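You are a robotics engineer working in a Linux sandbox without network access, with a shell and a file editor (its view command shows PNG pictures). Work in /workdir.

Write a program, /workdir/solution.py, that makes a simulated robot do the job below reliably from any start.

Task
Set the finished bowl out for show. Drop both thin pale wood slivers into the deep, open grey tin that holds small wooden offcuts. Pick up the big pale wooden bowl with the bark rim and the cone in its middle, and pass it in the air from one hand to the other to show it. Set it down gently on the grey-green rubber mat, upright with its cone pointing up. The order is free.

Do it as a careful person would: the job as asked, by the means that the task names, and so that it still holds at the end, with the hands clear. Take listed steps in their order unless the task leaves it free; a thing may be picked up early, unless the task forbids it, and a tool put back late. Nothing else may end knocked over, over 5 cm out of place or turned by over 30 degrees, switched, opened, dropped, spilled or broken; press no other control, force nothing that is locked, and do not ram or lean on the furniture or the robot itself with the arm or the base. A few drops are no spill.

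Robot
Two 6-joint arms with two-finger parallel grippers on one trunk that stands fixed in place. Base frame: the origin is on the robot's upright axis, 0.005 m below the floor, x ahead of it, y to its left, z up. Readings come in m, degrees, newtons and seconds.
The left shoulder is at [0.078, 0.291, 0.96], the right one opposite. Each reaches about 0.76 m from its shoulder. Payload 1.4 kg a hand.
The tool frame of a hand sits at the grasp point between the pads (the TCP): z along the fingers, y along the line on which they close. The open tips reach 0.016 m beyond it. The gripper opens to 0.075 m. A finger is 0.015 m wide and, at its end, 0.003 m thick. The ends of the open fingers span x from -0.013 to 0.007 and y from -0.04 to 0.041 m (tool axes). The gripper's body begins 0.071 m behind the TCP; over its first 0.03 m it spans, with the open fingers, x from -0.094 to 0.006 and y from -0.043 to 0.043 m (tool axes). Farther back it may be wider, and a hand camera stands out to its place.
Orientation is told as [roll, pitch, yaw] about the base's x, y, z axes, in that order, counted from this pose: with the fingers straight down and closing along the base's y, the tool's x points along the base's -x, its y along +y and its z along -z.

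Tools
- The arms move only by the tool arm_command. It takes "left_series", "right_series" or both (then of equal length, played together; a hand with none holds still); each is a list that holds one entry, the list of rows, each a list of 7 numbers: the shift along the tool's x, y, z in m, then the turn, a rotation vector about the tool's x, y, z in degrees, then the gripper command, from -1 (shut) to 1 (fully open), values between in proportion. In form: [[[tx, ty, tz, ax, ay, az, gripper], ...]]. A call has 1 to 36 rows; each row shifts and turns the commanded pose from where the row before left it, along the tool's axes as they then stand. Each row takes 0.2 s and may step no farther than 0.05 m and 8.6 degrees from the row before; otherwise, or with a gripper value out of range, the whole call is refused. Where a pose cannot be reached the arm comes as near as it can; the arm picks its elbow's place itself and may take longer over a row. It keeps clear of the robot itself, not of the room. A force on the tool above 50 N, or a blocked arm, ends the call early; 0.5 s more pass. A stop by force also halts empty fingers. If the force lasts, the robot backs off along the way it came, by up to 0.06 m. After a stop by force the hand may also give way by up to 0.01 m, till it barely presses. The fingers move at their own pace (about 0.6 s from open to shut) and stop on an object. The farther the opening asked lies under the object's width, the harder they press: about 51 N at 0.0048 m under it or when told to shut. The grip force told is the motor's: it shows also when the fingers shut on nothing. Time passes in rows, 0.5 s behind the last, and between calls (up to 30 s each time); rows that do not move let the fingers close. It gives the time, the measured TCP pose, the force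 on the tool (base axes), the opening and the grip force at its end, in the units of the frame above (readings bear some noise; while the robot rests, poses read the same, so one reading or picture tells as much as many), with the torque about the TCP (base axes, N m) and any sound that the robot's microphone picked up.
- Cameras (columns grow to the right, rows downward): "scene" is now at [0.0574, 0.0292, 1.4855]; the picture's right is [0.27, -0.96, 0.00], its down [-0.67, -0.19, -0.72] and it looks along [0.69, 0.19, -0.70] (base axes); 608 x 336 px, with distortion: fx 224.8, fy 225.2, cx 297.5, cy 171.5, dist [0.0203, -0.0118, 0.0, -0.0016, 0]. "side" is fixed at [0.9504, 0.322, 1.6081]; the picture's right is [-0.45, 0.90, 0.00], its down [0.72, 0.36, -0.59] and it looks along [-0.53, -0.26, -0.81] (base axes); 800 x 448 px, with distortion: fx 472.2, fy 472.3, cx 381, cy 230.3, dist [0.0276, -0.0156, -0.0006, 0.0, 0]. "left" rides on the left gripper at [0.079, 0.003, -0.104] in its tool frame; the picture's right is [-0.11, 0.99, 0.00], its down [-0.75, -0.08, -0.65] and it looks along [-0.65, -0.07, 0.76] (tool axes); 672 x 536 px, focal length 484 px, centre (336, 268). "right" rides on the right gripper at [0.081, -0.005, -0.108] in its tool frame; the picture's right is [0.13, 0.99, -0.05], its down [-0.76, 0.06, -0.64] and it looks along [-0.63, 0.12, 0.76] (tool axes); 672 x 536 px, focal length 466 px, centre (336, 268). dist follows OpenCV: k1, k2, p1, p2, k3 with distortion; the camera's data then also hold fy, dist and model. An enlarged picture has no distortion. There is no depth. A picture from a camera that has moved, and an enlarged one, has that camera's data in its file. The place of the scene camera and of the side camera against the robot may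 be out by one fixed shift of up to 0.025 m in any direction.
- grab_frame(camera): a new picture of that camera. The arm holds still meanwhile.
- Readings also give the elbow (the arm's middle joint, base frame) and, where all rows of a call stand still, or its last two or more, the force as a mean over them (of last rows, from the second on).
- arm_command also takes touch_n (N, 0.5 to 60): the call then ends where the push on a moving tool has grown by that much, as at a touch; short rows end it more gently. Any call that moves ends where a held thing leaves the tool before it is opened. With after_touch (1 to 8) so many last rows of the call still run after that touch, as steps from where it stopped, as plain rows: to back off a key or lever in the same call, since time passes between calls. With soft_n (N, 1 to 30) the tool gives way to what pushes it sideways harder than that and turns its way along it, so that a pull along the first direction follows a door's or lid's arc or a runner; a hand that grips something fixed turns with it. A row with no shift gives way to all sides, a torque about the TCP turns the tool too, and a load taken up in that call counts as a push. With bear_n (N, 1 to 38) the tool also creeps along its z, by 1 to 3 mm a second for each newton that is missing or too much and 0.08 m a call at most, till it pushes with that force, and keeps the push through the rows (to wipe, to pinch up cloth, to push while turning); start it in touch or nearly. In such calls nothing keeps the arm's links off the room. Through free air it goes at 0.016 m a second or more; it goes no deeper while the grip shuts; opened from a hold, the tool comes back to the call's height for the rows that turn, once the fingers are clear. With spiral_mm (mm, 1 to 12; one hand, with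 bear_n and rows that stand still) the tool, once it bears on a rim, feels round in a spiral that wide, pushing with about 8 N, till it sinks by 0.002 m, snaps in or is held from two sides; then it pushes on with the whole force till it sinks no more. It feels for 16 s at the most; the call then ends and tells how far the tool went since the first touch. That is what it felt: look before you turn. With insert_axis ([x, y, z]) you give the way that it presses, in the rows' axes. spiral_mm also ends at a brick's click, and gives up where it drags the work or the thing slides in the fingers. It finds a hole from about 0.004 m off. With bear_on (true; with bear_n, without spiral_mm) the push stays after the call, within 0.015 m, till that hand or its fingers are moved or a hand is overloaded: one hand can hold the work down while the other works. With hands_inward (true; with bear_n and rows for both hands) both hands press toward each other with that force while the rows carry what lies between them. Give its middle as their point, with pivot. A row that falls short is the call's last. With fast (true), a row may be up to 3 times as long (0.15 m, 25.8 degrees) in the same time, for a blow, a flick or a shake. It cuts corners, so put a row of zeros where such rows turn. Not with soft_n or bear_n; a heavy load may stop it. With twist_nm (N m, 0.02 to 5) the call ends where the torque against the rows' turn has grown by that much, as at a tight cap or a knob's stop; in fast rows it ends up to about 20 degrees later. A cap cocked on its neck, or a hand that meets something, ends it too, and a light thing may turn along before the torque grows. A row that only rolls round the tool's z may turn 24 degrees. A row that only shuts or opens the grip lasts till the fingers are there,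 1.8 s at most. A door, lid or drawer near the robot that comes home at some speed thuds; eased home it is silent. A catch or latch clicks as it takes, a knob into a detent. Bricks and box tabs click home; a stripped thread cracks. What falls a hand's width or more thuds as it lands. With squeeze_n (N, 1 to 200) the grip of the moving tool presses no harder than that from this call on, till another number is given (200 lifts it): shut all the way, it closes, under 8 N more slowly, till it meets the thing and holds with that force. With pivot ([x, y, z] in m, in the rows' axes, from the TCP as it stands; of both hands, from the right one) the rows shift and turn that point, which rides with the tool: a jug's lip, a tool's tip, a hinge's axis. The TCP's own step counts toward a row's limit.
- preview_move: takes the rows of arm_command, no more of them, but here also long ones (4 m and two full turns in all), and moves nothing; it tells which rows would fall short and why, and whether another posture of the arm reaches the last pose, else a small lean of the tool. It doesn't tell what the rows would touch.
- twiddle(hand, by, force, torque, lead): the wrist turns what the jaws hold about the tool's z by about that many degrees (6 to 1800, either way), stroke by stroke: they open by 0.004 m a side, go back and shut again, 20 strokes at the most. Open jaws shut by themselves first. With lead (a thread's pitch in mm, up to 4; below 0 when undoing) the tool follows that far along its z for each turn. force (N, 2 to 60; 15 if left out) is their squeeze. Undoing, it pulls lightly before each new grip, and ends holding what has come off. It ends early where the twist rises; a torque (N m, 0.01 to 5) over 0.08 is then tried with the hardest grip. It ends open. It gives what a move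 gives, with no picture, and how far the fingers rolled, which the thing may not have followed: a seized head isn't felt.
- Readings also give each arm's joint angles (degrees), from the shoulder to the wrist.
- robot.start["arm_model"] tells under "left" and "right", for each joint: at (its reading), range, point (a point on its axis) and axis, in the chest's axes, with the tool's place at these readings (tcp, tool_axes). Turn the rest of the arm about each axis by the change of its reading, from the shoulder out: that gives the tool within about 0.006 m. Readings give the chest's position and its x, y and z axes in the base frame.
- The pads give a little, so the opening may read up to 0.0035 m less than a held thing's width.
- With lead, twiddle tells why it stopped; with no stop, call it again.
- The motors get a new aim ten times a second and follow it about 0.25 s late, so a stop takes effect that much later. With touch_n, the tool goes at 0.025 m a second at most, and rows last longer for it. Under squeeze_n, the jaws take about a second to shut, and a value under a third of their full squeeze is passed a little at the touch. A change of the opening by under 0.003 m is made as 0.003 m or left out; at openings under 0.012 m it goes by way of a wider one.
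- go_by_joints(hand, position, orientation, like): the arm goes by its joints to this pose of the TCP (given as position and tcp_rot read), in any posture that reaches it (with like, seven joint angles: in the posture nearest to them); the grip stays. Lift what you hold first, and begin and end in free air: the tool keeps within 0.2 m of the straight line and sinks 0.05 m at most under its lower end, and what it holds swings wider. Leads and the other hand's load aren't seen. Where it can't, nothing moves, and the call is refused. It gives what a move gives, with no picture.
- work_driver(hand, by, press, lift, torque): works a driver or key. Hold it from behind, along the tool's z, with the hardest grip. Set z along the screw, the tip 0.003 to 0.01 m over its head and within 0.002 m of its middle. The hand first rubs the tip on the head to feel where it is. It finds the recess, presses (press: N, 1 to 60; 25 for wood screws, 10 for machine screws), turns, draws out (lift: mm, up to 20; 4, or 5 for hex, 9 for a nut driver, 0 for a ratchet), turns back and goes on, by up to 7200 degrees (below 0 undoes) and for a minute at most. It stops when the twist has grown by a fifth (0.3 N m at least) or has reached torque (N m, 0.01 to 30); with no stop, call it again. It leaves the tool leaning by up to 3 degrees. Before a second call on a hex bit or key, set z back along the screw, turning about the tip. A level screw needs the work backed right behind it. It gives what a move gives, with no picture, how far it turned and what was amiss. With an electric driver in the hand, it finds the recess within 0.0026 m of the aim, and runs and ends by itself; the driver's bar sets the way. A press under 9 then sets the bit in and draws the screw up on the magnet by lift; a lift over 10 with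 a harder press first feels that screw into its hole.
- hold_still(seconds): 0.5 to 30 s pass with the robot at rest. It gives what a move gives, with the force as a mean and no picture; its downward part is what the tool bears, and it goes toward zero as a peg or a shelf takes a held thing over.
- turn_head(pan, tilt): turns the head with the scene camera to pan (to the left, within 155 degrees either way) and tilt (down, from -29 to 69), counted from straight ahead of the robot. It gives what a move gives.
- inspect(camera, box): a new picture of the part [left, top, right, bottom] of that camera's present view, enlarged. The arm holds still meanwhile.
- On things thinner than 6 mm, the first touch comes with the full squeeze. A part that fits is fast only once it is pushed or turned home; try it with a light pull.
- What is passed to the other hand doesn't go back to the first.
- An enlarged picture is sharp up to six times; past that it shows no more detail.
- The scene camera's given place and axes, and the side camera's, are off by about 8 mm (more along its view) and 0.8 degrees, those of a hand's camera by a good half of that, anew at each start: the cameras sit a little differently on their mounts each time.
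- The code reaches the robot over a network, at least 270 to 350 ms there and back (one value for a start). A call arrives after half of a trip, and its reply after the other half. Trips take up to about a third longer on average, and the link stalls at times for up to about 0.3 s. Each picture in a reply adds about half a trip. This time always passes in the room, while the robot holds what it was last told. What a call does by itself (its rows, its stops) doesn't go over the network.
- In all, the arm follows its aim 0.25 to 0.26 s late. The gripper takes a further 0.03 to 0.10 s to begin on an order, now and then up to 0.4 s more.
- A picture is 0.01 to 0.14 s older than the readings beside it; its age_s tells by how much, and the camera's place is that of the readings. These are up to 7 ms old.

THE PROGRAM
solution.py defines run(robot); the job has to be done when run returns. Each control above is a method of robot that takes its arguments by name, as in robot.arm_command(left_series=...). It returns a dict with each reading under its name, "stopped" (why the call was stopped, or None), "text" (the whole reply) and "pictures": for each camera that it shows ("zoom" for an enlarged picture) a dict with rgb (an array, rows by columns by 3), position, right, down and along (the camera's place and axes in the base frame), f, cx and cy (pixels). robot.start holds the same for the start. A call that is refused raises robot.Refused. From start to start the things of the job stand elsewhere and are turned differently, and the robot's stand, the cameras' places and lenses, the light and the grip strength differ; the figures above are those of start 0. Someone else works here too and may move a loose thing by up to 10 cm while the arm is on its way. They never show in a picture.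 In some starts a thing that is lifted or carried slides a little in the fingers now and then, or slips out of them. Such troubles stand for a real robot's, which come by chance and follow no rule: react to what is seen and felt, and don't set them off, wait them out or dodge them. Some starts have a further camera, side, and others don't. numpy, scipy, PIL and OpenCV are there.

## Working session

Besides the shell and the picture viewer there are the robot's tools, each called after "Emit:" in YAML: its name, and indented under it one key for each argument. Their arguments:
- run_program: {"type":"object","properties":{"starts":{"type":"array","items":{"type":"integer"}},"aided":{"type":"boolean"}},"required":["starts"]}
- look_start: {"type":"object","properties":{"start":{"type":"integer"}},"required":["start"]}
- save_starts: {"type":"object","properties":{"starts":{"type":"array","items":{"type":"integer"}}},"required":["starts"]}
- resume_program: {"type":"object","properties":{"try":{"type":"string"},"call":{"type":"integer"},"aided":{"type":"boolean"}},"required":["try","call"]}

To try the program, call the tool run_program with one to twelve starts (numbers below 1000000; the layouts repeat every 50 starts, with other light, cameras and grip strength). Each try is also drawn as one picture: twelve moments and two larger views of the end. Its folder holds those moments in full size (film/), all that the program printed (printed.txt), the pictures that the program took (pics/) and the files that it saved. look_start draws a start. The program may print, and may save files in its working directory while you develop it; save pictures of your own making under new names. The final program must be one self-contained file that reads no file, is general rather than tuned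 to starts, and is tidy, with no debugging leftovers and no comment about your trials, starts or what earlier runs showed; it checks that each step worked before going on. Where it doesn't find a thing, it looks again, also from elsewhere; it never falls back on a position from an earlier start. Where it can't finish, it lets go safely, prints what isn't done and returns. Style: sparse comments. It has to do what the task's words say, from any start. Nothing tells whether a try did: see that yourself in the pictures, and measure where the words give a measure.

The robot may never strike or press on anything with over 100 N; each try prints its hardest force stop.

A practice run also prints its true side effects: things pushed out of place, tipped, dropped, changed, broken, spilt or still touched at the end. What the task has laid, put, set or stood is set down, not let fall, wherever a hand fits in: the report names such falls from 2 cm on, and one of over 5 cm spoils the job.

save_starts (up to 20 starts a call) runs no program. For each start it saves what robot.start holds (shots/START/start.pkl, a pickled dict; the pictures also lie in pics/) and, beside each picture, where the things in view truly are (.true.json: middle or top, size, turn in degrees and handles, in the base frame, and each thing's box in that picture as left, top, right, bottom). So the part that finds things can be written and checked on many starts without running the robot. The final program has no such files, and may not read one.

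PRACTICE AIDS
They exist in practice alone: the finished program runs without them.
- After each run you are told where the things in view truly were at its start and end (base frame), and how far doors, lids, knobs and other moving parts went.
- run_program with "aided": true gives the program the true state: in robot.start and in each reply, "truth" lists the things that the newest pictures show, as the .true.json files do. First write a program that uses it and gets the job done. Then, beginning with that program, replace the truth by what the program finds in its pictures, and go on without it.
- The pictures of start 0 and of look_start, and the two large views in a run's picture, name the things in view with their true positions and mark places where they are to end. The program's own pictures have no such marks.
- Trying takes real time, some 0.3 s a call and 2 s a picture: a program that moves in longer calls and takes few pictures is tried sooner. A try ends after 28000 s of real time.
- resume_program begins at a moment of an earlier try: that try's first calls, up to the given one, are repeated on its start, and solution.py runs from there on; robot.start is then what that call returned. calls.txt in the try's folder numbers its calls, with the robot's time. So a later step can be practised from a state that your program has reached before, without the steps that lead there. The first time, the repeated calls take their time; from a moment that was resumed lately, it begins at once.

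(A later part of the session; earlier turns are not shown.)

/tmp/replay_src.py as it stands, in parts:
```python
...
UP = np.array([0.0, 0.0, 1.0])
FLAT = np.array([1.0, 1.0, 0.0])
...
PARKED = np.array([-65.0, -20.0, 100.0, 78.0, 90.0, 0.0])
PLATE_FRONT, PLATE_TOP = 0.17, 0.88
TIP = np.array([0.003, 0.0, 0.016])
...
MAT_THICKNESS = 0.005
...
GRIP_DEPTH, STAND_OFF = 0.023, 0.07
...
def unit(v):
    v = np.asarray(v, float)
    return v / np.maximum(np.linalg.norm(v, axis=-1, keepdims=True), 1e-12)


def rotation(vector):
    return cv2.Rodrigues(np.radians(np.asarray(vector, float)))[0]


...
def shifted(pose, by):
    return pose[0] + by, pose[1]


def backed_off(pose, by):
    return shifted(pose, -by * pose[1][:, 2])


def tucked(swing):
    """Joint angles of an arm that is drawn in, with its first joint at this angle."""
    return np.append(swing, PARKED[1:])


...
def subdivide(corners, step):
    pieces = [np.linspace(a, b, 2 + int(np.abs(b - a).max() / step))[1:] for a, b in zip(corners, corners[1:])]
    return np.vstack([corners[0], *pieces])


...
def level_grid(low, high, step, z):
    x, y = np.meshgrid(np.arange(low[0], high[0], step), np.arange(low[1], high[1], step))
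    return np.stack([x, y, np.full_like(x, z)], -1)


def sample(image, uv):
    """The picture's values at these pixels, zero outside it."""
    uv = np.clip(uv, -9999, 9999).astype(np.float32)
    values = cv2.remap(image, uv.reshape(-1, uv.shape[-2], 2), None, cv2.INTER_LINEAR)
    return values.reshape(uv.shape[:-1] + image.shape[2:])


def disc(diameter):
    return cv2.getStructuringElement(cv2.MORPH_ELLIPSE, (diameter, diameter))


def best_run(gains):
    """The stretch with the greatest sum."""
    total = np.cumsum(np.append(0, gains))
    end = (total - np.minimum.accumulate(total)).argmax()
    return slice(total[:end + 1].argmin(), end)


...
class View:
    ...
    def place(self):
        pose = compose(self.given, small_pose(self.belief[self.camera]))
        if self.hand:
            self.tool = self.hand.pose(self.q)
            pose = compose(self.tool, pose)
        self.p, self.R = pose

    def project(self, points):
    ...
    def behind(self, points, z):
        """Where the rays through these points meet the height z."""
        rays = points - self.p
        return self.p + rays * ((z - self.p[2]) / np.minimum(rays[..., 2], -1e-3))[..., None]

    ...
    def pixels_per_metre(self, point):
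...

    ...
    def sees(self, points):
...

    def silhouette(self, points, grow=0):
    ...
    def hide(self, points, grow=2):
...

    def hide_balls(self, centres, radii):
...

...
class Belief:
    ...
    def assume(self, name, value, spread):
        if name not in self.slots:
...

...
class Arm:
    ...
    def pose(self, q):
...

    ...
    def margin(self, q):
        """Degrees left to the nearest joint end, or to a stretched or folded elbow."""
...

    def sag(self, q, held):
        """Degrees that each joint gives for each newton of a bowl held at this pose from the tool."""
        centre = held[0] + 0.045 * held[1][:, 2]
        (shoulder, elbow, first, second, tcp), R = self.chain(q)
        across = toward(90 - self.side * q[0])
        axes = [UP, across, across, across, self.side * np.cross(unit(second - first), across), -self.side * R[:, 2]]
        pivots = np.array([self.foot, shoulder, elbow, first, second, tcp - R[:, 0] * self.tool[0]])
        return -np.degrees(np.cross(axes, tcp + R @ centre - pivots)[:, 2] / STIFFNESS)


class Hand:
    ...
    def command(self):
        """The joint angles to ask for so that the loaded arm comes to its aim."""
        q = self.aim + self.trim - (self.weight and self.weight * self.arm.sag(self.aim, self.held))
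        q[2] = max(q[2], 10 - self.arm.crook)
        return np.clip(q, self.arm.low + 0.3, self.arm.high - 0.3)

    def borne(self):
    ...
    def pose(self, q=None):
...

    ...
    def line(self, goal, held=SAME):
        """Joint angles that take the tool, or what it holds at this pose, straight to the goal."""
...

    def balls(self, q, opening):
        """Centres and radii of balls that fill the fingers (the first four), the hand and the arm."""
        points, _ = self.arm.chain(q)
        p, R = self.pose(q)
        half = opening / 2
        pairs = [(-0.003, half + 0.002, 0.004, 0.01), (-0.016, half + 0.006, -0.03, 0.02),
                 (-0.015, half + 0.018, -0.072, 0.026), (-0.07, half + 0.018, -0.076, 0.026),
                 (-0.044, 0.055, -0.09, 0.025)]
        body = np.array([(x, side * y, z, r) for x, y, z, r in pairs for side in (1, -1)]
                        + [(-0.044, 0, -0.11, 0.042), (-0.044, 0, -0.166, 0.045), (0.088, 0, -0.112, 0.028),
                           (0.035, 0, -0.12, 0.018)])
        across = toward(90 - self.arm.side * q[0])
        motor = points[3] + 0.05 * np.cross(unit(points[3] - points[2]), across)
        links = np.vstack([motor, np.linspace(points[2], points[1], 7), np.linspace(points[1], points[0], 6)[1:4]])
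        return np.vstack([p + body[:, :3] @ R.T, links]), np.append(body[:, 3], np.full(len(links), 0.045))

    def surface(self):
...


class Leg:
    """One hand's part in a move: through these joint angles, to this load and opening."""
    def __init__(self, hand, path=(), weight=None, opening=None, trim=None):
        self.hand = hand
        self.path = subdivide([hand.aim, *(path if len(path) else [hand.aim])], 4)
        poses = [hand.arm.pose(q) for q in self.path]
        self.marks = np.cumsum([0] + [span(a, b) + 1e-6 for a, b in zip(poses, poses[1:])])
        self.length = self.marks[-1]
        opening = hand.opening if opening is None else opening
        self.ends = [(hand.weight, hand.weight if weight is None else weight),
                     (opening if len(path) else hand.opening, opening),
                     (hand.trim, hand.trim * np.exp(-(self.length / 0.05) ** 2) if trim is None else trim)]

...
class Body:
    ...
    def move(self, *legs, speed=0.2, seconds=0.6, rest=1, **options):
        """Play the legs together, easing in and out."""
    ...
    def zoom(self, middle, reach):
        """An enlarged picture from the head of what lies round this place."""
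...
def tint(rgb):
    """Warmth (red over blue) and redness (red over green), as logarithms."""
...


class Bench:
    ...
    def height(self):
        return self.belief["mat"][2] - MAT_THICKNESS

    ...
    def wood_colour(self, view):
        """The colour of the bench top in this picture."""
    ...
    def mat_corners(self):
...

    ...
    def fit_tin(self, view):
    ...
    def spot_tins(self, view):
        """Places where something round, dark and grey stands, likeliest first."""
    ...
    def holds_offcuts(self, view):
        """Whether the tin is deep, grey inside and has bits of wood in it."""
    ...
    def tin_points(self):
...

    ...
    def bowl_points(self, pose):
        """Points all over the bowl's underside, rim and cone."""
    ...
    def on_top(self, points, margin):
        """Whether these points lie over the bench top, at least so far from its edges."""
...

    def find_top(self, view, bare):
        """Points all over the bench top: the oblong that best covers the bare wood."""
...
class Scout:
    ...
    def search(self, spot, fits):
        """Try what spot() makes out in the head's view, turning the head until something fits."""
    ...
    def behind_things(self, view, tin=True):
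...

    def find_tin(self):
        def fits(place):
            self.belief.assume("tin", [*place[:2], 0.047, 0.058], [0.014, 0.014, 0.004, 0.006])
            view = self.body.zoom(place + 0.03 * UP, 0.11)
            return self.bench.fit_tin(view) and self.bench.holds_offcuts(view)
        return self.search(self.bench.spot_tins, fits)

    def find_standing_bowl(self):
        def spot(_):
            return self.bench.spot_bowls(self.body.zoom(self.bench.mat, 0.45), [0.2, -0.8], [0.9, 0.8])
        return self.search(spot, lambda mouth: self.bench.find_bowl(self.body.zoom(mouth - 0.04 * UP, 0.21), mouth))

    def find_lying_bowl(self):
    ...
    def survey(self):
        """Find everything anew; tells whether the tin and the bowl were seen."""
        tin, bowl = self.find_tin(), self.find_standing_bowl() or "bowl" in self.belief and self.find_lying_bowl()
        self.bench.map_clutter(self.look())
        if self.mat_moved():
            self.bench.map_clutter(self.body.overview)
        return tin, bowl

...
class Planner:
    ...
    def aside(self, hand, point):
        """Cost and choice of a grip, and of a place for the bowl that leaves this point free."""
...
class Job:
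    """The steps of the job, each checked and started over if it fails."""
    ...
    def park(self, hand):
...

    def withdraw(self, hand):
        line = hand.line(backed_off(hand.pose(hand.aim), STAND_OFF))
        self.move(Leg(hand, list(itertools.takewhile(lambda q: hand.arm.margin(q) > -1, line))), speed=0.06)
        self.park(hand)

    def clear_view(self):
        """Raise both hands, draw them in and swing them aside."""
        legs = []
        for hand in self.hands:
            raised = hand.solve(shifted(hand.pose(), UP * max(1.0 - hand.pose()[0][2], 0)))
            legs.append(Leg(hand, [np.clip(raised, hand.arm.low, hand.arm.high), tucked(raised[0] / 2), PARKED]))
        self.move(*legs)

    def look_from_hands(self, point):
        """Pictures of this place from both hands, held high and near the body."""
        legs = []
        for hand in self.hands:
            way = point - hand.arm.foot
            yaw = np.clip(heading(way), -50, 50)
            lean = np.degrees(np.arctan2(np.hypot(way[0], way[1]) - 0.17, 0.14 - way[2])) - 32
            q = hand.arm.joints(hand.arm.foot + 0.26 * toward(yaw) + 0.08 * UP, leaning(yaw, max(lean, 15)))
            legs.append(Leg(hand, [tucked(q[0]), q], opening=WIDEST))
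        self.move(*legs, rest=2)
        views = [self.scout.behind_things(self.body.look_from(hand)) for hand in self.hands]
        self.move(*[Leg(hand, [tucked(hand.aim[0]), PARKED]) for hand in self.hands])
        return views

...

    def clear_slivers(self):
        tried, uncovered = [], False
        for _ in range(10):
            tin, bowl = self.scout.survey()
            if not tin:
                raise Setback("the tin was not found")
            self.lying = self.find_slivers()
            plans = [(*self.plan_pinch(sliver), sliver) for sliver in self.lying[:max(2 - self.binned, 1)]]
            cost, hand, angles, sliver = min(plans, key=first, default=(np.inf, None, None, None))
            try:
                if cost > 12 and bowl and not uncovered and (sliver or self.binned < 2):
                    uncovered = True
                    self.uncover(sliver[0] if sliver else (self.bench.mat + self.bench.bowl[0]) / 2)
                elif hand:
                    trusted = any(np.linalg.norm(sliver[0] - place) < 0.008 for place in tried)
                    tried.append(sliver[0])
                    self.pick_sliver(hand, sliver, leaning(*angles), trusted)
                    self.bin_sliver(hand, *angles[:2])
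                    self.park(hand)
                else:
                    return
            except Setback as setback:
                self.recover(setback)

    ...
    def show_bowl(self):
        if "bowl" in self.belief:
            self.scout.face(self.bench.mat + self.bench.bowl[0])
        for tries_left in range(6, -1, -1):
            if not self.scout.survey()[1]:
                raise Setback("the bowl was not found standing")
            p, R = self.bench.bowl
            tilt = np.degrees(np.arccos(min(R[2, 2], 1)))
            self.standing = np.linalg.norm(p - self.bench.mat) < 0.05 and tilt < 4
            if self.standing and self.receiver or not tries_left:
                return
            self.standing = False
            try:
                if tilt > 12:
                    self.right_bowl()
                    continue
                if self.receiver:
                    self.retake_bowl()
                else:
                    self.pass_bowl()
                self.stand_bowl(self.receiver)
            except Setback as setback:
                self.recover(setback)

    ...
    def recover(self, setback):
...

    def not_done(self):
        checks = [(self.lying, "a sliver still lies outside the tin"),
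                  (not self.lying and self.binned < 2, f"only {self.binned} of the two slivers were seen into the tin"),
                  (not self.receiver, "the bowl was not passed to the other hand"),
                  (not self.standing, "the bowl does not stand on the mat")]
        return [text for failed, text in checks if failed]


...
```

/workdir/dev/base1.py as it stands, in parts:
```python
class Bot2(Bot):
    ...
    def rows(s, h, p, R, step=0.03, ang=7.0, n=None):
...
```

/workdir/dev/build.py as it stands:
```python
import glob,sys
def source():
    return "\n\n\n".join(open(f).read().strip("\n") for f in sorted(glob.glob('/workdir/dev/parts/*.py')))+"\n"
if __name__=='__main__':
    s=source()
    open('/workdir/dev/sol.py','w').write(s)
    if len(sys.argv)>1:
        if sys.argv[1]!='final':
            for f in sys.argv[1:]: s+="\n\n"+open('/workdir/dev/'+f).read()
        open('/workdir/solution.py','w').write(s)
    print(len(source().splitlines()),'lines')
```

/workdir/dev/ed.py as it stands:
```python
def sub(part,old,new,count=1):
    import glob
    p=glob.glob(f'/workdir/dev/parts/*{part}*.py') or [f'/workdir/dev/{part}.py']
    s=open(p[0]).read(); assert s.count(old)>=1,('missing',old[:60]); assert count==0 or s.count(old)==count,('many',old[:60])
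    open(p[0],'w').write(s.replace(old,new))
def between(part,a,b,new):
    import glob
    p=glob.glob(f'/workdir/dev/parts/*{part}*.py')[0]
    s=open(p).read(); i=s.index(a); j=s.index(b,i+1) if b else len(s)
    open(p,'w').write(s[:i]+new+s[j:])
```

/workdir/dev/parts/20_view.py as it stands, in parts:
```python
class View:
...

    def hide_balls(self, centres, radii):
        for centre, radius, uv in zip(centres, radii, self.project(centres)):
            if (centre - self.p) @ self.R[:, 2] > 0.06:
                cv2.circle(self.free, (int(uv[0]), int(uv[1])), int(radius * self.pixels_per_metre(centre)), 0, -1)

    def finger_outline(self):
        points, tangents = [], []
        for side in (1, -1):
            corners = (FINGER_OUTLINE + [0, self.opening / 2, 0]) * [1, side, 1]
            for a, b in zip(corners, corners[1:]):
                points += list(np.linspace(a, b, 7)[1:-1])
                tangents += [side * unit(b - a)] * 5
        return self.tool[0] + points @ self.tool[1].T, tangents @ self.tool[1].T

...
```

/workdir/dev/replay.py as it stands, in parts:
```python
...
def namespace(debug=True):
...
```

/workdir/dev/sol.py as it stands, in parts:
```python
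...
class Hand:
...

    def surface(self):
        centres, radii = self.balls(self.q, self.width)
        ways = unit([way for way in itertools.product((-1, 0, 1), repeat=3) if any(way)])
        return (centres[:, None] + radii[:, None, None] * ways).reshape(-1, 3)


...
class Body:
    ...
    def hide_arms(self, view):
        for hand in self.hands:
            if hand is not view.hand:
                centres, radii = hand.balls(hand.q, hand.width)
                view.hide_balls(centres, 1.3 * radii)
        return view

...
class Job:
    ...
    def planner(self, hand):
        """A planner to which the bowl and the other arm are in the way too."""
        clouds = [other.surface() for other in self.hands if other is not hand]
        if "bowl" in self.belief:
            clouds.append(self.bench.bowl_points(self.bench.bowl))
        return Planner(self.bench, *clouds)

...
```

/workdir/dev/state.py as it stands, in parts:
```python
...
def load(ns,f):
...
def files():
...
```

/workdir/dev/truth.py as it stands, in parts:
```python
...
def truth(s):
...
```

```bash
cd /workdir/dev; python - <<'E'
import pickle,glob,numpy as np
from truth import truth
for i,s in enumerate(list(range(40))+[89,139,50,51,52,53,54,55]):
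    d=pickle.load(open(f'/workdir/shots/{s}/start.pkl','rb')); m=[t for t in truth(s) if t['name']=='volcano bowl'][0]
    print(s,np.round(d['left_position'],2),np.round(d['right_position'],2),round(m['centre'][2]-m['size'][2]/2,2),end=' | ' if i%2==0 else '\n')
for s in (39,89,139,5,55):
    print(s,[(t['name'],t['centre']) for t in truth(s) if t['name'] in('volcano bowl','scrap tin','oil bottle','wood sliver')])
E
```

```text
0 [0.29 0.15 1.03] [ 0.26 -0.08  1.01] 0.76 | 1 [0.28 0.18 1.02] [ 0.26 -0.07  0.99] 0.74
2 [0.3  0.3  0.88] [ 0.31 -0.3   0.88] 0.87 | 3 [0.24 0.46 1.03] [ 0.31 -0.3   1.03] 0.82
4 [0.3  0.3  1.03] [ 0.27 -0.19  1.03] 0.78 | 5 [0.3  0.25 1.01] [ 0.27 -0.06  1.01] 0.77
6 [0.26 0.09 1.  ] [ 0.26 -0.09  1.  ] 0.75 | 7 [0.24 0.46 1.03] [ 0.4  -0.3   0.88] 0.84
8 [0.3  0.15 1.01] [ 0.26 -0.07  1.01] 0.77 | 9 [0.31 0.3  1.02] [ 0.29 -0.27  1.02] 0.78
10 [0.31 0.3  0.89] [ 0.4  -0.3   0.89] 0.84 | 11 [0.24 0.46 1.03] [ 0.4  -0.3   0.89] 0.86
12 [0.29 0.38 0.89] [ 0.4  -0.3   0.88] 0.86 | 13 [0.32 0.23 1.  ] [ 0.26 -0.1   1.03] 0.76
14 [0.27 0.05 1.02] [ 0.27 -0.19  1.02] 0.77 | 15 [0.31 0.3  1.01] [ 0.31 -0.24  1.01] 0.77
16 [0.29 0.38 0.89] [ 0.4  -0.3   0.89] 0.84 | 17 [0.32 0.23 1.01] [ 0.27 -0.05  1.01] 0.74
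18 [0.27 0.28 1.01] [ 0.27 -0.04  1.01] 0.76 | 19 [0.3  0.24 0.88] [ 0.31 -0.3   0.88] 0.87
20 [0.24 0.46 1.03] [ 0.4  -0.3   0.89] 0.86 | 21 [0.31 0.3  0.88] [ 0.31 -0.3   0.88] 0.85
22 [0.3  0.14 1.02] [ 0.26 -0.09  1.02] 0.77 | 23 [0.27 0.05 1.  ] [ 0.32 -0.23  1.  ] 0.75
24 [0.24 0.12 1.03] [ 0.26 -0.1   1.01] 0.77 | 25 [0.24 0.46 1.03] [ 0.4  -0.3   0.89] 0.85
26 [0.24 0.46 1.03] [ 0.4  -0.3   0.88] 0.86 | 27 [0.23 0.46 1.03] [ 0.4  -0.3   0.88] 0.86
28 [0.19 0.52 0.89] [ 0.4  -0.3   0.88] 0.85 | 29 [0.31 0.3  1.03] [ 0.31 -0.24  1.03] 0.78
30 [0.26 0.08 1.  ] [ 0.29 -0.17  1.  ] 0.76 | 31 [0.27 0.06 1.01] [ 0.29 -0.16  1.01] 0.77
32 [0.32 0.23 1.01] [ 0.26 -0.06  1.01] 0.76 | 33 [0.26 0.08 1.03] [ 0.25 -0.11  1.03] 0.78
34 [0.3  0.14 1.  ] [ 0.27 -0.05  1.  ] 0.76 | 35 [0.29 0.17 1.01] [ 0.26 -0.08  1.01] 0.76
36 [0.4  0.3  0.89] [ 0.4  -0.3   0.88] 0.85 | 37 [0.31 0.3  0.88] [ 0.4  -0.3   0.88] 0.84
38 [0.24 0.46 1.03] [ 0.4  -0.3   0.88] 0.85 | 39 [0.24 0.46 1.03] [ 0.5  -0.3   0.87] 0.83
89 [0.24 0.46 1.03] [ 0.5  -0.3   0.87] 0.83 | 139 [0.24 0.46 1.03] [ 0.5  -0.3   0.87] 0.83
50 [0.3  0.15 1.01] [ 0.31 -0.13  1.01] 0.76 | 51 [0.32 0.23 0.99] [ 0.26 -0.08  0.99] 0.74
52 [0.31 0.3  0.88] [ 0.31 -0.3   0.88] 0.87 | 53 [0.24 0.46 1.03] [ 0.31 -0.3   1.03] 0.82
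54 [0.31 0.3  1.03] [ 0.25 -0.11  1.03] 0.78 | 55 [0.32 0.24 1.01] [ 0.4  -0.3   0.88] 0.77
39 [('wood sliver', [0.436, 0.035, 0.842]), ('scrap tin', [0.356, -0.257, 0.866]), ('wood sliver', [0.419, -0.059, 0.842]), ('volcano bowl', [0.468, 0.311, 0.899]), ('oil bottle', [0.5, -0.438, 0.908])]
89 [('wood sliver', [0.436, 0.035, 0.842]), ('scrap tin', [0.356, -0.257, 0.866]), ('wood sliver', [0.419, -0.059, 0.842]), ('volcano bowl', [0.468, 0.311, 0.899]), ('oil bottle', [0.5, -0.438, 0.908])]
139 [('wood sliver', [0.436, 0.035, 0.842]), ('scrap tin', [0.356, -0.257, 0.866]), ('wood sliver', [0.419, -0.059, 0.842]), ('volcano bowl', [0.468, 0.311, 0.899]), ('oil bottle', [0.5, -0.438, 0.908])]
5 [('wood sliver', [0.424, 0.154, 0.772]), ('scrap tin', [0.439, -0.134, 0.793]), ('wood sliver', [0.431, 0.067, 0.772]), ('volcano bowl', [0.499, 0.415, 0.824])]
55 [('wood sliver', [0.424, 0.154, 0.772]), ('scrap tin', [0.439, -0.133, 0.793]), ('wood sliver', [0.431, 0.067, 0.772]), ('volcano bowl', [0.498, 0.416, 0.824])]
```

```bash
cd /workdir/dev; python - <<'E'
from ed import *
sub('arm','''    def sag(self''','''    def within(self, q):
        """The nearest joint angles that the arm can take."""
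        low = np.maximum(self.low + 0.3, [-360, -360, 10 - self.crook, -360, -360, -360])
        return np.clip(q, low, self.high - 0.3)

    def sag(self''')
sub('arm','''        q = self.aim + self.trim - (self.weight and self.weight * self.arm.sag(self.aim, self.held))
        q[2] = max(q[2], 10 - self.arm.crook)
        return np.clip(q, self.arm.low + 0.3, self.arm.high - 0.3)
''','''        sag = self.weight and self.weight * self.arm.sag(self.aim, self.held)
        return self.arm.within(self.aim + self.trim - sag)
''')
sub('arm','''    def balls(self''','''    def as_far_as(self, goal):
        """As much of the straight way to the goal as the joints allow."""
        return list(itertools.takewhile(lambda q: self.arm.margin(q) > -1, self.line(goal)))

    def balls(self''')
sub('body','self.path = subdivide([hand.aim, *(path if len(path) else [hand.aim])], 4)','self.path = subdivide([hand.aim, *hand.arm.within(path if len(path) else [hand.aim])], 4)')
between('job','    def withdraw','    def look_from_hands','''    def withdraw(self, hand):
        self.move(Leg(hand, hand.as_far_as(backed_off(hand.pose(hand.aim), STAND_OFF))), speed=0.06)
        self.park(hand)

    def clear_view(self):
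        """Raise both hands, the last bit from the shoulder if they are far out, and draw them aside."""
        legs = []
        for hand in self.hands:
            path = [hand.aim, *hand.as_far_as(shifted(hand.pose(), UP * max(CLEAR_HEIGHT - hand.pose()[0][2], 0)))]
            while hand.pose(path[-1])[0][2] < CLEAR_HEIGHT - 0.01 and path[-1][1] > PARKED[1]:
                path.append(path[-1] + [0, -2, 0, 2, 0, 0])
            legs.append(Leg(hand, [*path, tucked(hand.aim[0] / 2), PARKED]))
        self.move(*legs)

''')
sub('head','PLATE_FRONT, PLATE_TOP = 0.17, 0.88','PLATE_FRONT, PLATE_TOP, CLEAR_HEIGHT = 0.17, 0.88, 1.0')
sub('bench','''        return self.belief["mat"][2] - MAT_THICKNESS''','''        return self.belief["mat"][2] - MAT_THICKNESS if "mat" in self.belief else PLATE_TOP''')
between('scout','    def find_tin','    def find_standing_bowl','''    def find_tin(self):
        def fits(place):
            self.belief.assume("tin", [*place[:2], 0.047, 0.058], [0.014, 0.014, 0.004, 0.006])
            view = self.behind_things(self.body.zoom(self.bench.tin - 0.028 * UP, 0.11), tin=False)
            return self.bench.fit_tin(view) and self.bench.holds_offcuts(view)
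        last_seen = [self.bench.tin] if "tin" in self.belief else []
        return self.search(lambda view: self.bench.spot_tins(view) + last_seen, fits)

''')
sub('scout','''        tin, bowl = self.find_tin(), self.find_standing_bowl() or "bowl" in self.belief and self.find_lying_bowl()
''','''        bowl = self.find_standing_bowl() or "bowl" in self.belief and self.find_lying_bowl()
        tin = self.find_tin()
''')
sub('job','tried, uncovered = [], False','tried, uncovered = [], bool(self.receiver)')
sub('job','the bowl was not found standing','the bowl was not found')
between('job','    def not_done',None,'''    def attempt(self, step):
        for _ in range(2):
            try:
                step()
                return True
            except Setback as setback:
                self.recover(setback)
        return False

    def not_done(self):
        checks = [(self.lying, "a sliver still lies outside the tin"),
                  (not self.lying and self.binned < 2, f"only {self.binned} of the two slivers were seen into the tin"),
                  (not self.receiver, "the bowl was not passed to the other hand"),
                  (not self.standing, "the bowl does not stand on the mat")]
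        return [text for failed, text in checks if failed]


def run(robot):
    job = Job(robot)
    if job.attempt(job.take_bearings):
        job.attempt(job.clear_slivers)
        job.attempt(job.show_bowl)
        if job.lying or job.binned < 2:
            job.attempt(job.clear_slivers)
    print(f"Not done: {'; '.join(job.not_done())}." if job.not_done() else "Done.")
''')
sub('job','''    def clear_slivers(self):
''','''    def clear_slivers(self):
        self.scout.pan = 0
''')
E
cat > /tmp/t.py <<'E'
import sys; sys.path.insert(0,'/workdir/dev')
import replay,pickle,numpy as np,re
from truth import truth
ns=replay.namespace(False)
for s in list(range(40))+[55]:
    d=pickle.load(open(f'/workdir/shots/{s}/start.pkl','rb'))
    class R:
        start=d; Refused=KeyError; rows=[]
        def arm_command(s,**k):
            for v in k.values(): s.rows+=v[0]
            return {**d,'stopped':None}
    r=R(); r.rows=[]; j=ns['Job'](r); Q={'left':[],'right':[]}
    row=ns['Leg'].row
    def rr(l,sh):
        o=row(l,sh); Q[l.hand.name].append(l.hand.aim.copy()); return o
    ns['Leg'].row=rr; j.clear_view(); ns['Leg'].row=row
    A=np.array(r.rows); T=truth(s); b=[t for t in T if t['name']=='volcano bowl'][0]; h=b['centre'][2]-b['size'][2]/2
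    worst=(9,'',0)
    for t in T:
        if re.search('bottle|can$|scrap tin|bowl',t['name']):
            c=np.array(t['centre']); rad={'volcano bowl':0.16,'scrap tin':0.05}.get(t['name'],0.035); top=2*c[2]-h-0.03*(t is b)
            for hand in j.hands:
                for i,q in enumerate(Q[hand.name]):
                    C,rd=hand.balls(q,0.075); g=(np.hypot(np.maximum(np.hypot(*(C-c)[:,:2].T)-rad,0),np.maximum(C[:,2]-top,0))-rd).min()
                    worst=min(worst,(round(float(g),3),t['name'],i))
    if worst[0]<0.05 or np.linalg.norm(A[:,:3],axis=1).max()>0.043 or np.linalg.norm(A[:,3:6],axis=1).max()>7.2: print(s,len(A)//2,'%.3f %.1f'%(np.linalg.norm(A[:,:3],axis=1).max(),np.linalg.norm(A[:,3:6],axis=1).max()),worst)
print(j.hands[0].arm.low,j.hands[0].arm.high)
E
python /tmp/t.py
cat > /tmp/t2.py <<'E'
import sys; sys.path.insert(0,'/workdir/dev')
import replay,state,cv2,numpy as np
ns=replay.namespace(False); tint=ns['tint']; disc=ns['disc']; rows=[]
for s in (18,20,26,28,35,36,37,9):
    f=[f for f in state.files() if f.endswith(f'start{s}.pkl')][-1]
    j,v,d=state.load(ns,f); w=j.bench.wood_colour(v)
    off=np.abs(tint(v.rgb)-tint(w))/[0.16,0.075]; woody=(off.max(-1)<1+(v.rgb[...,0]>245))&(v.rgb[...,0]>0.5*w[0])
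    k=int(0.07*v.pixels_per_metre(j.bench.mat))|1
    dark=cv2.morphologyEx(v.light,cv2.MORPH_BLACKHAT,disc(k))
    edge=cv2.morphologyEx(v.light,cv2.MORPH_GRADIENT,disc(3))
    m=(~woody|(edge>0.13)).astype(np.uint8); m2=cv2.morphologyEx(m,cv2.MORPH_CLOSE,disc(7))
    im=v.rgb[...,::-1].astype(np.uint8).copy(); im[m2>0]=im[m2>0]//2+np.array([0,120,0],np.uint8); im[m>0]=v.rgb[...,::-1][m>0]//2+[0,0,120]; im[~woody]=v.rgb[...,::-1][~woody]//2+[120,0,0]
    rows.append(cv2.resize(im[40:260],None,fx=1.25,fy=1.25))
cv2.imwrite('/tmp/m.jpg',np.vstack([np.hstack(rows[i:i+2]) for i in range(0,8,2)]))
E
python /tmp/t2.py
```

```text
2 20 0.040 6.7 (0.007, 'volcano bowl', 0)
10 21 0.038 6.4 (0.009, 'volcano bowl', 0)
11 21 0.039 6.4 (0.043, 'scrap tin', 0)
12 21 0.039 6.4 (-0.016, 'volcano bowl', 0)
16 21 0.038 6.4 (0.002, 'volcano bowl', 0)
19 21 0.040 6.6 (0.006, 'volcano bowl', 0)
21 20 0.040 6.6 (0.002, 'volcano bowl', 0)
26 21 0.039 6.4 (0.023, 'scrap tin', 0)
28 21 0.039 6.4 (-0.003, 'volcano bowl', 0)
36 21 0.039 6.4 (0.021, 'volcano bowl', 0)
37 21 0.039 6.4 (0.027, 'volcano bowl', 0)
39 24 0.039 6.5 (0.024, 'oil bottle', 0)
[-148.  -88.    2.  -88.    2. -118.] [173. 118. 175.  88. 178. 118.]
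```

View /tmp/m.jpg

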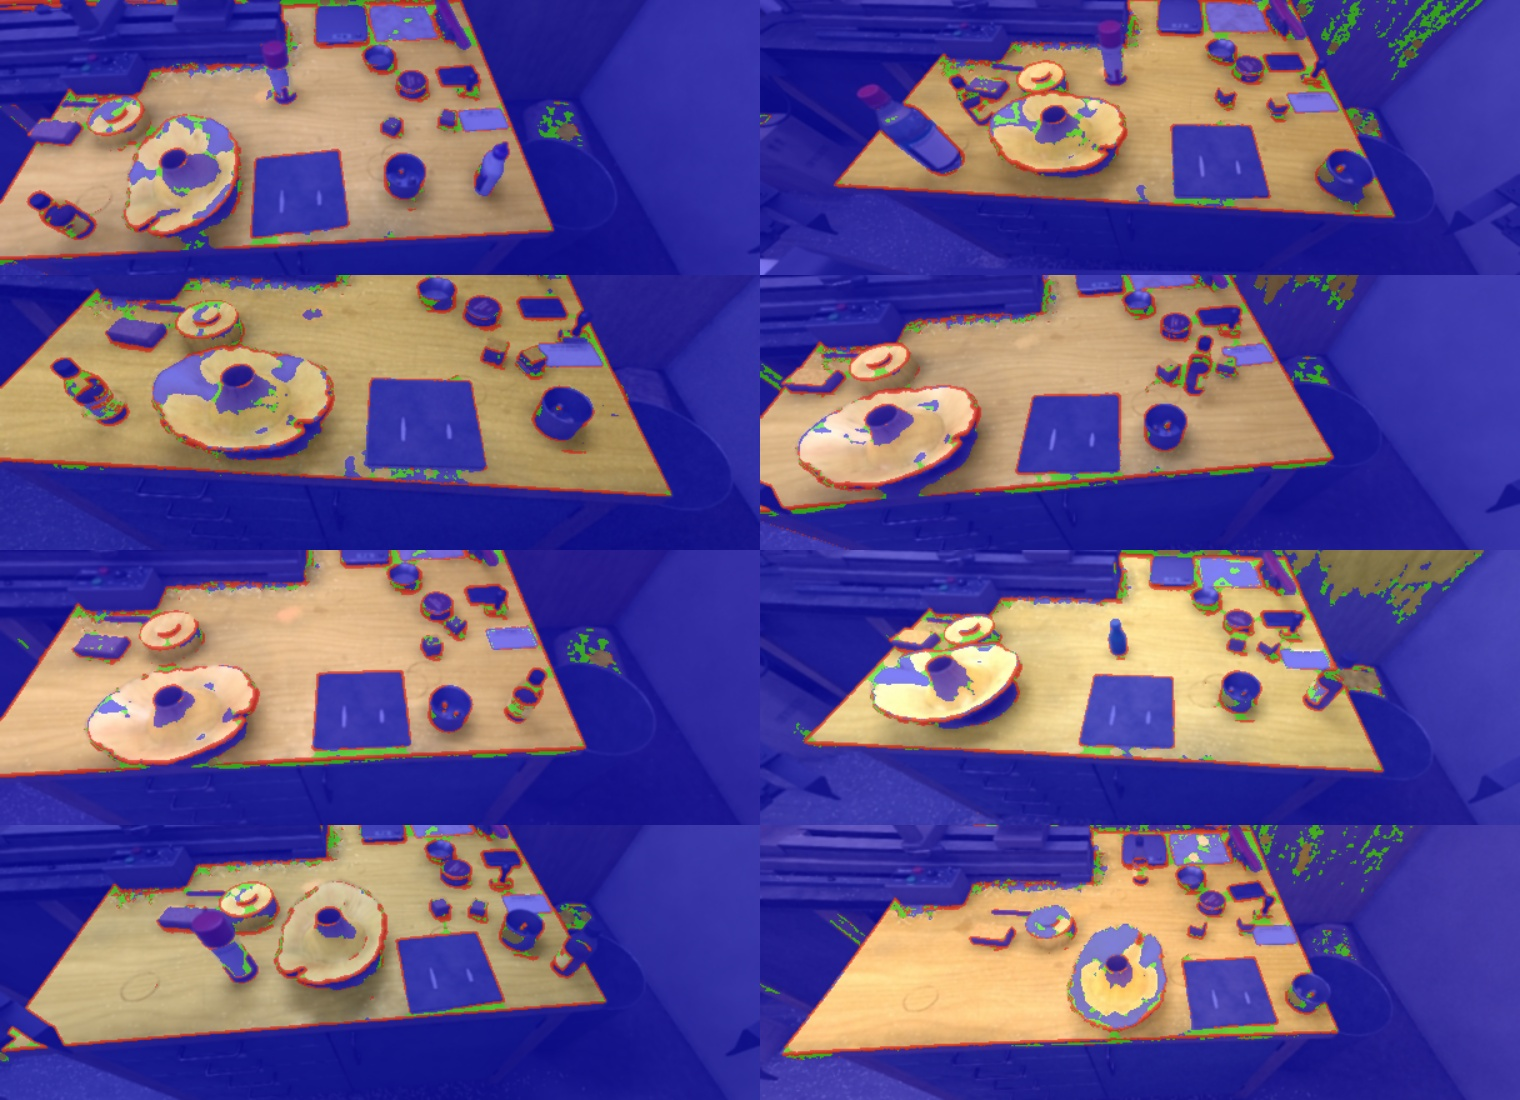

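```bash
cd /workdir/dev; python - <<'E'
from ed import *
between('bench','    def find_top','    def spot_slivers','''    def find_top(self, view, bare):
        """Find the oblong that best covers the bare wood, and give points all over its inner part."""
        best = -np.inf, None
        for yaw in range(-24, 25, 2):
            grid = level_grid([0.1, -1.1], [0.9, 1.1], 0.0125, self.height) @ rotation(UP * yaw).T
            gain = (sample(bare.astype(np.float32), view.project(grid)) - 0.5) * view.sees(grid)
            rows = slice(len(grid) * 2 // 5, len(grid) * 2 // 3)
            for _ in range(2):
                columns = best_run(gain[rows].sum(0))
                rows = best_run(gain[:, columns].sum(1))
            best = max(best, (gain[rows, columns].sum(), grid[rows, columns]), key=first)
        top = best[1]
        sides = np.array([top[0, -1], top[-1, 0]]) - top[0, 0]
        self.top = top[0, 0], unit(sides), np.array([np.inf, np.linalg.norm(sides[1])])
        return top[2:-2, 3:].reshape(-1, 3)

    def known_things(self, view):
        mask = view.silhouette(self.mat_corners(), 3)
        if "tin" in self.belief:
            mask |= view.silhouette(self.tin_points(), 3)
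        if "bowl" in self.belief:
            points = self.bowl_points(self.bowl)
            mask |= view.silhouette(np.vstack([points, points * FLAT + self.height * UP]), 4)
        return mask

    def map_clutter(self, view):
        """Stack up points wherever something other than plain wood rises from the bench top."""
        wood, known = self.wood_colour(view), self.known_things(view)
        off_tint = np.abs(tint(view.rgb) - tint(wood)) / [0.16, 0.075]
        glaring = view.rgb[..., 0] > 245
        bare = (off_tint.max(-1) < 1 + glaring) & (view.rgb[..., 0] > 0.45 * wood[0]) | known
        top = self.find_top(view, bare)
        edges = (cv2.morphologyEx(view.light, cv2.MORPH_GRADIENT, disc(3)) > 0.13) & view.silhouette(top) & ~known
        bare &= cv2.morphologyEx(edges * view.free, cv2.MORPH_CLOSE, disc(15)) == 0
        columns = top[:, None] + UP * np.arange(0.01, 0.3, 0.015)[:, None]
        evidence = sample((0.35 - bare) * view.free, view.project(columns))
        # Against the room behind the bench, a thing cannot be told from nothing.
        evidence[~self.on_top(view.behind(columns, self.height), 0)] = 0.02
        filled = np.arange(columns.shape[1]) <= evidence.cumsum(1).argmax(1)[:, None]
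        self.clutter, self.eye = columns[filled & (evidence[:, :2].min(1) > 0.05)[:, None]], view.p

''')
E
python clut.py 5 18 20 26 28 35 36 37
```

```text
/workdir/dev/clut.py:15: RuntimeWarning: invalid value encountered in multiply
  c,a,z=b.top; P=np.array([c,c+a[0]*z[0],c+a[0]*z[0]+a[1]*z[1],c+a[1]*z[1],c]); P=ns['subdivide'](P,0.02)
Traceback (most recent call last):
  File "/workdir/dev/clut.py", line 15, in <module>
    c,a,z=b.top; P=np.array([c,c+a[0]*z[0],c+a[0]*z[0]+a[1]*z[1],c+a[1]*z[1],c]); P=ns['subdivide'](P,0.02)
                                                                                    ~~~~~~~~~~~~~~~^^^^^^^^
  File "/tmp/replay_src.py", line 112, in subdivide
    pieces = [np.linspace(a, b, 2 + int(np.abs(b - a).max() / step))[1:] for a, b in zip(corners, corners[1:])]
                                    ~~~^^^^^^^^^^^^^^^^^^^^^^^^^^^^
ValueError: cannot convert float NaN to integer
```

View /tmp/m.jpg

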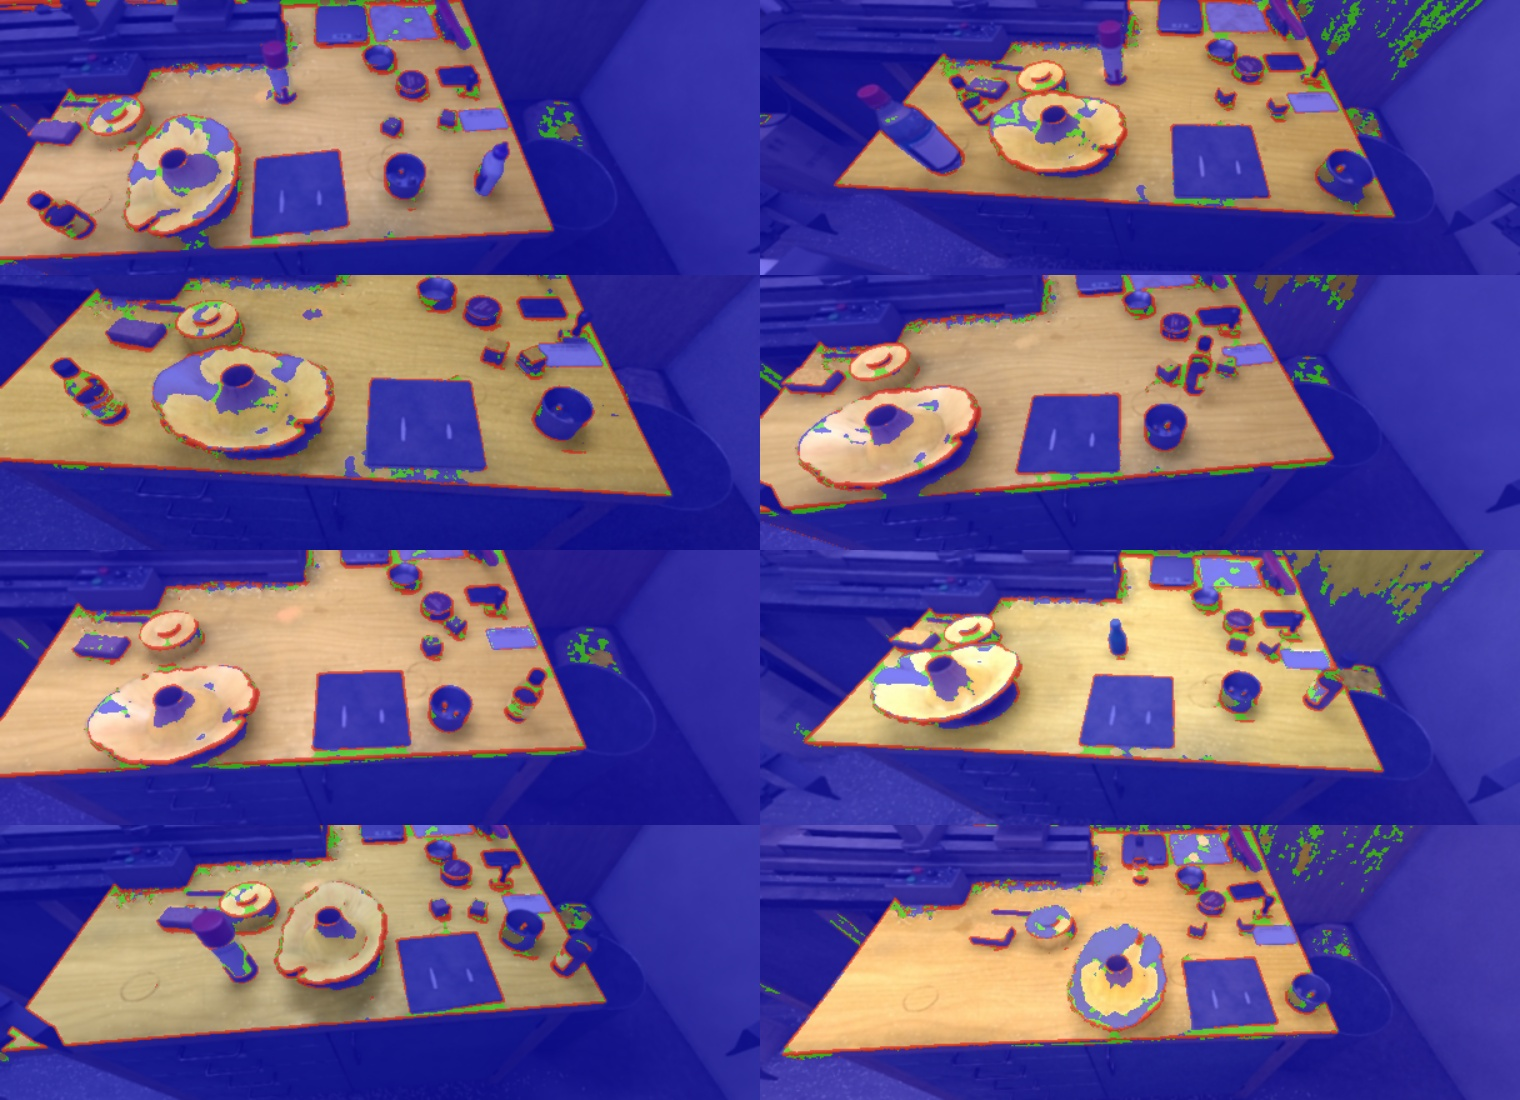

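```bash
cd /workdir/dev; sed -i 's/c,a,z=b.top; /c,a,z=b.top; z=np.minimum(z,[0.5,9]); /' clut.py; rm -f /tmp/m.jpg; python clut.py 5 18 20 26 28 35 36 37
```

```text
37 oil bottle [0.501, -0.44] h 0.137 mapped 0.295
37 penetrating oil can [0.486, 0.392] h 0.155 mapped 0.295
36 oil bottle [0.524, -0.441] h 0.163 mapped 0.295
35 oil bottle [0.502, -0.306] h 0.133 mapped 0.175
28 oil bottle [0.618, -0.176] h 0.159 mapped 0.25
26 oil bottle [0.512, 0.582] h 0.149 mapped 0.175
20 deionised water bottle [0.436, 0.561] h 0.27 mapped 0.295
20 oil bottle [0.6, 0.517] h 0.166 mapped 0.19
18 glue bottle [0.464, -0.293] h 0.174 mapped 0.295
18 oil bottle [0.351, 0.609] h 0.148 mapped 0.175
```

View /tmp/m.jpg

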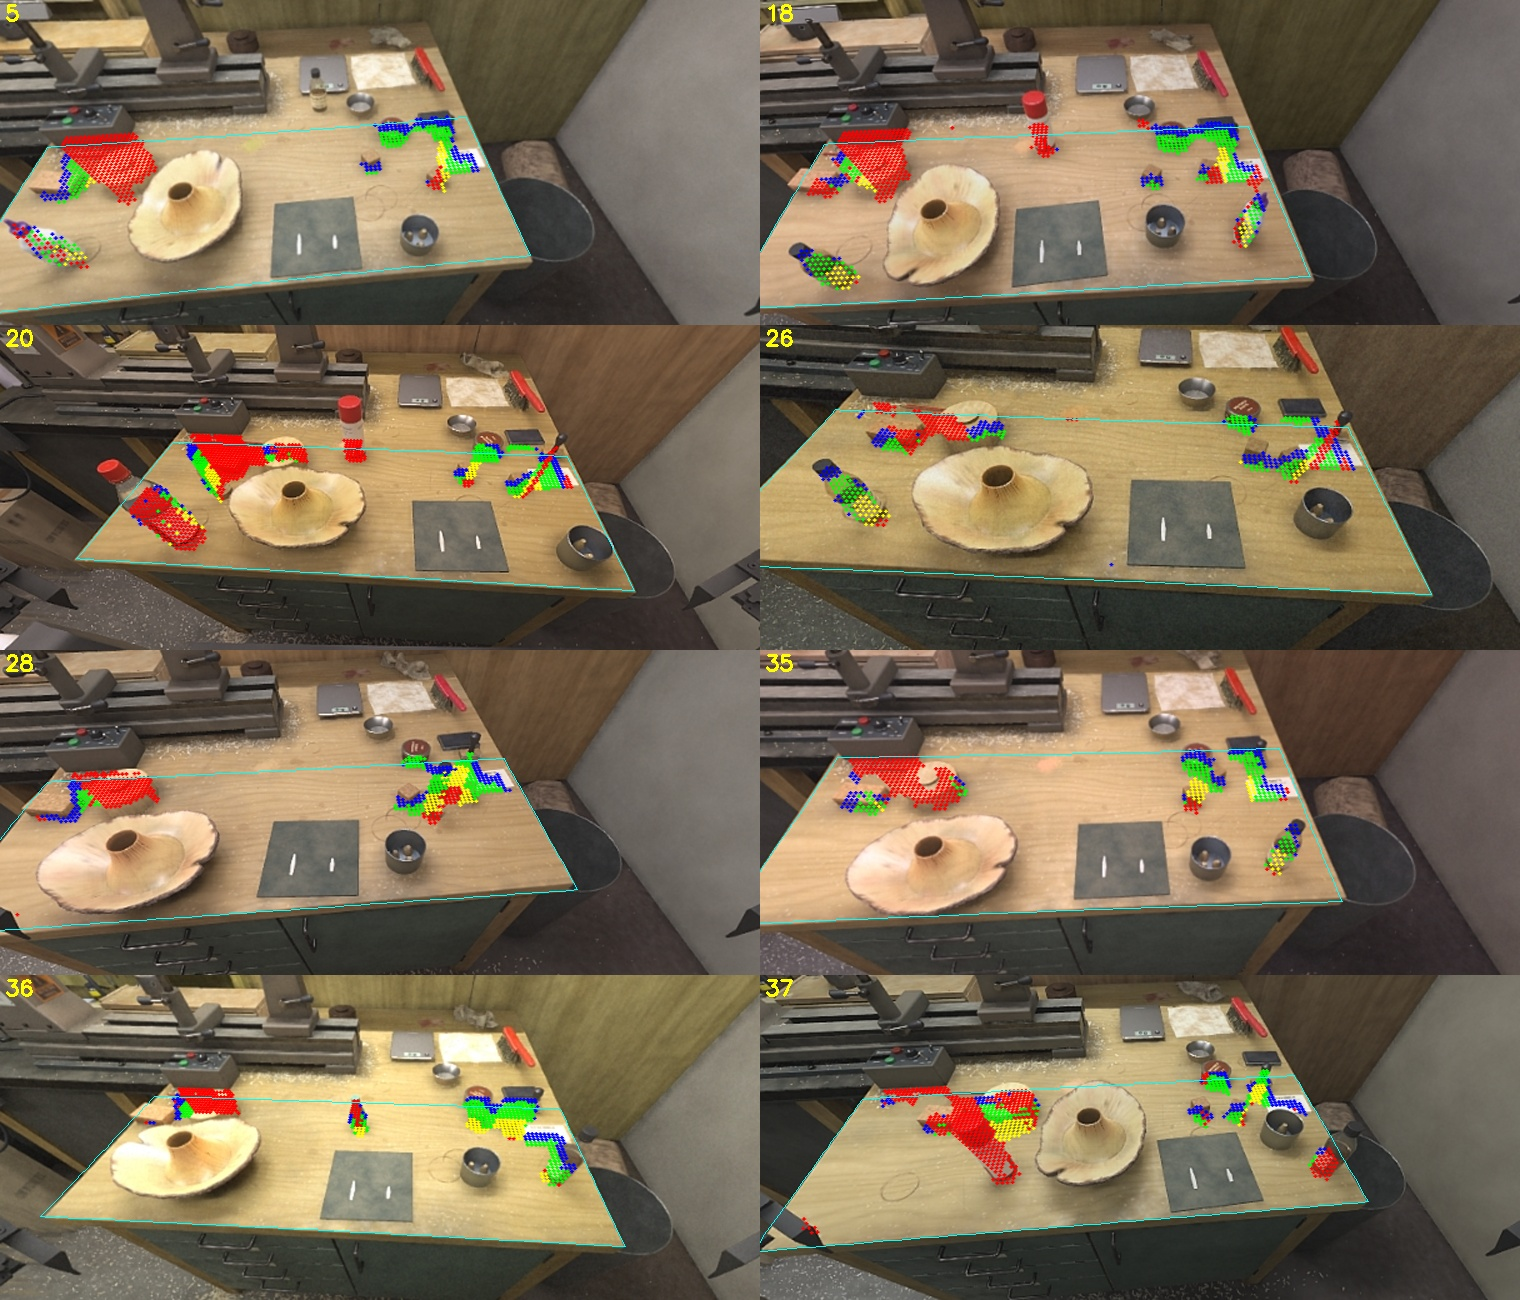

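```bash
cd /workdir/dev; python - <<'E'
from ed import *
between('view','    def hide_balls','    def finger_outline','')
sub('arm','''    def surface(self):
''','''    def surface(self, scale=1.0):
        """Points all round each of the arm's balls."""
''')
sub('arm','return (centres[:, None] + radii[:, None, None] * ways).reshape(-1, 3)','return centres[:, None] + scale * radii[:, None, None] * ways')
sub('body','''                centres, radii = hand.balls(hand.q, hand.width)
                view.hide_balls(centres, 1.3 * radii)
''','''                for ball in hand.surface(1.4):
                    view.hide(ball)
''')
sub('job','other.surface() for','other.surface().reshape(-1, 3) for')
sub('bench','cv2.MORPH_CLOSE, disc(15))','cv2.MORPH_CLOSE, disc(11))')
E
python clut.py; python build.py dbg.py
```

```text
37 oil bottle [0.501, -0.44] h 0.137 mapped 0.295
37 penetrating oil can [0.486, 0.392] h 0.155 mapped 0.295
36 oil bottle [0.524, -0.441] h 0.163 mapped 0.295
35 oil bottle [0.502, -0.306] h 0.133 mapped 0.175
28 oil bottle [0.618, -0.176] h 0.159 mapped 0.25
26 oil bottle [0.512, 0.582] h 0.149 mapped 0.175
20 deionised water bottle [0.436, 0.561] h 0.27 mapped 0.295
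20 oil bottle [0.6, 0.517] h 0.166 mapped 0.19
18 glue bottle [0.464, -0.293] h 0.174 mapped 0.19
18 oil bottle [0.351, 0.609] h 0.148 mapped 0.175
11 green dye bottle [0.44, 0.629] h 0.104 mapped 0.13
7 green dye bottle [0.425, 0.641] h 0.086 mapped 0.115
1667 lines
```

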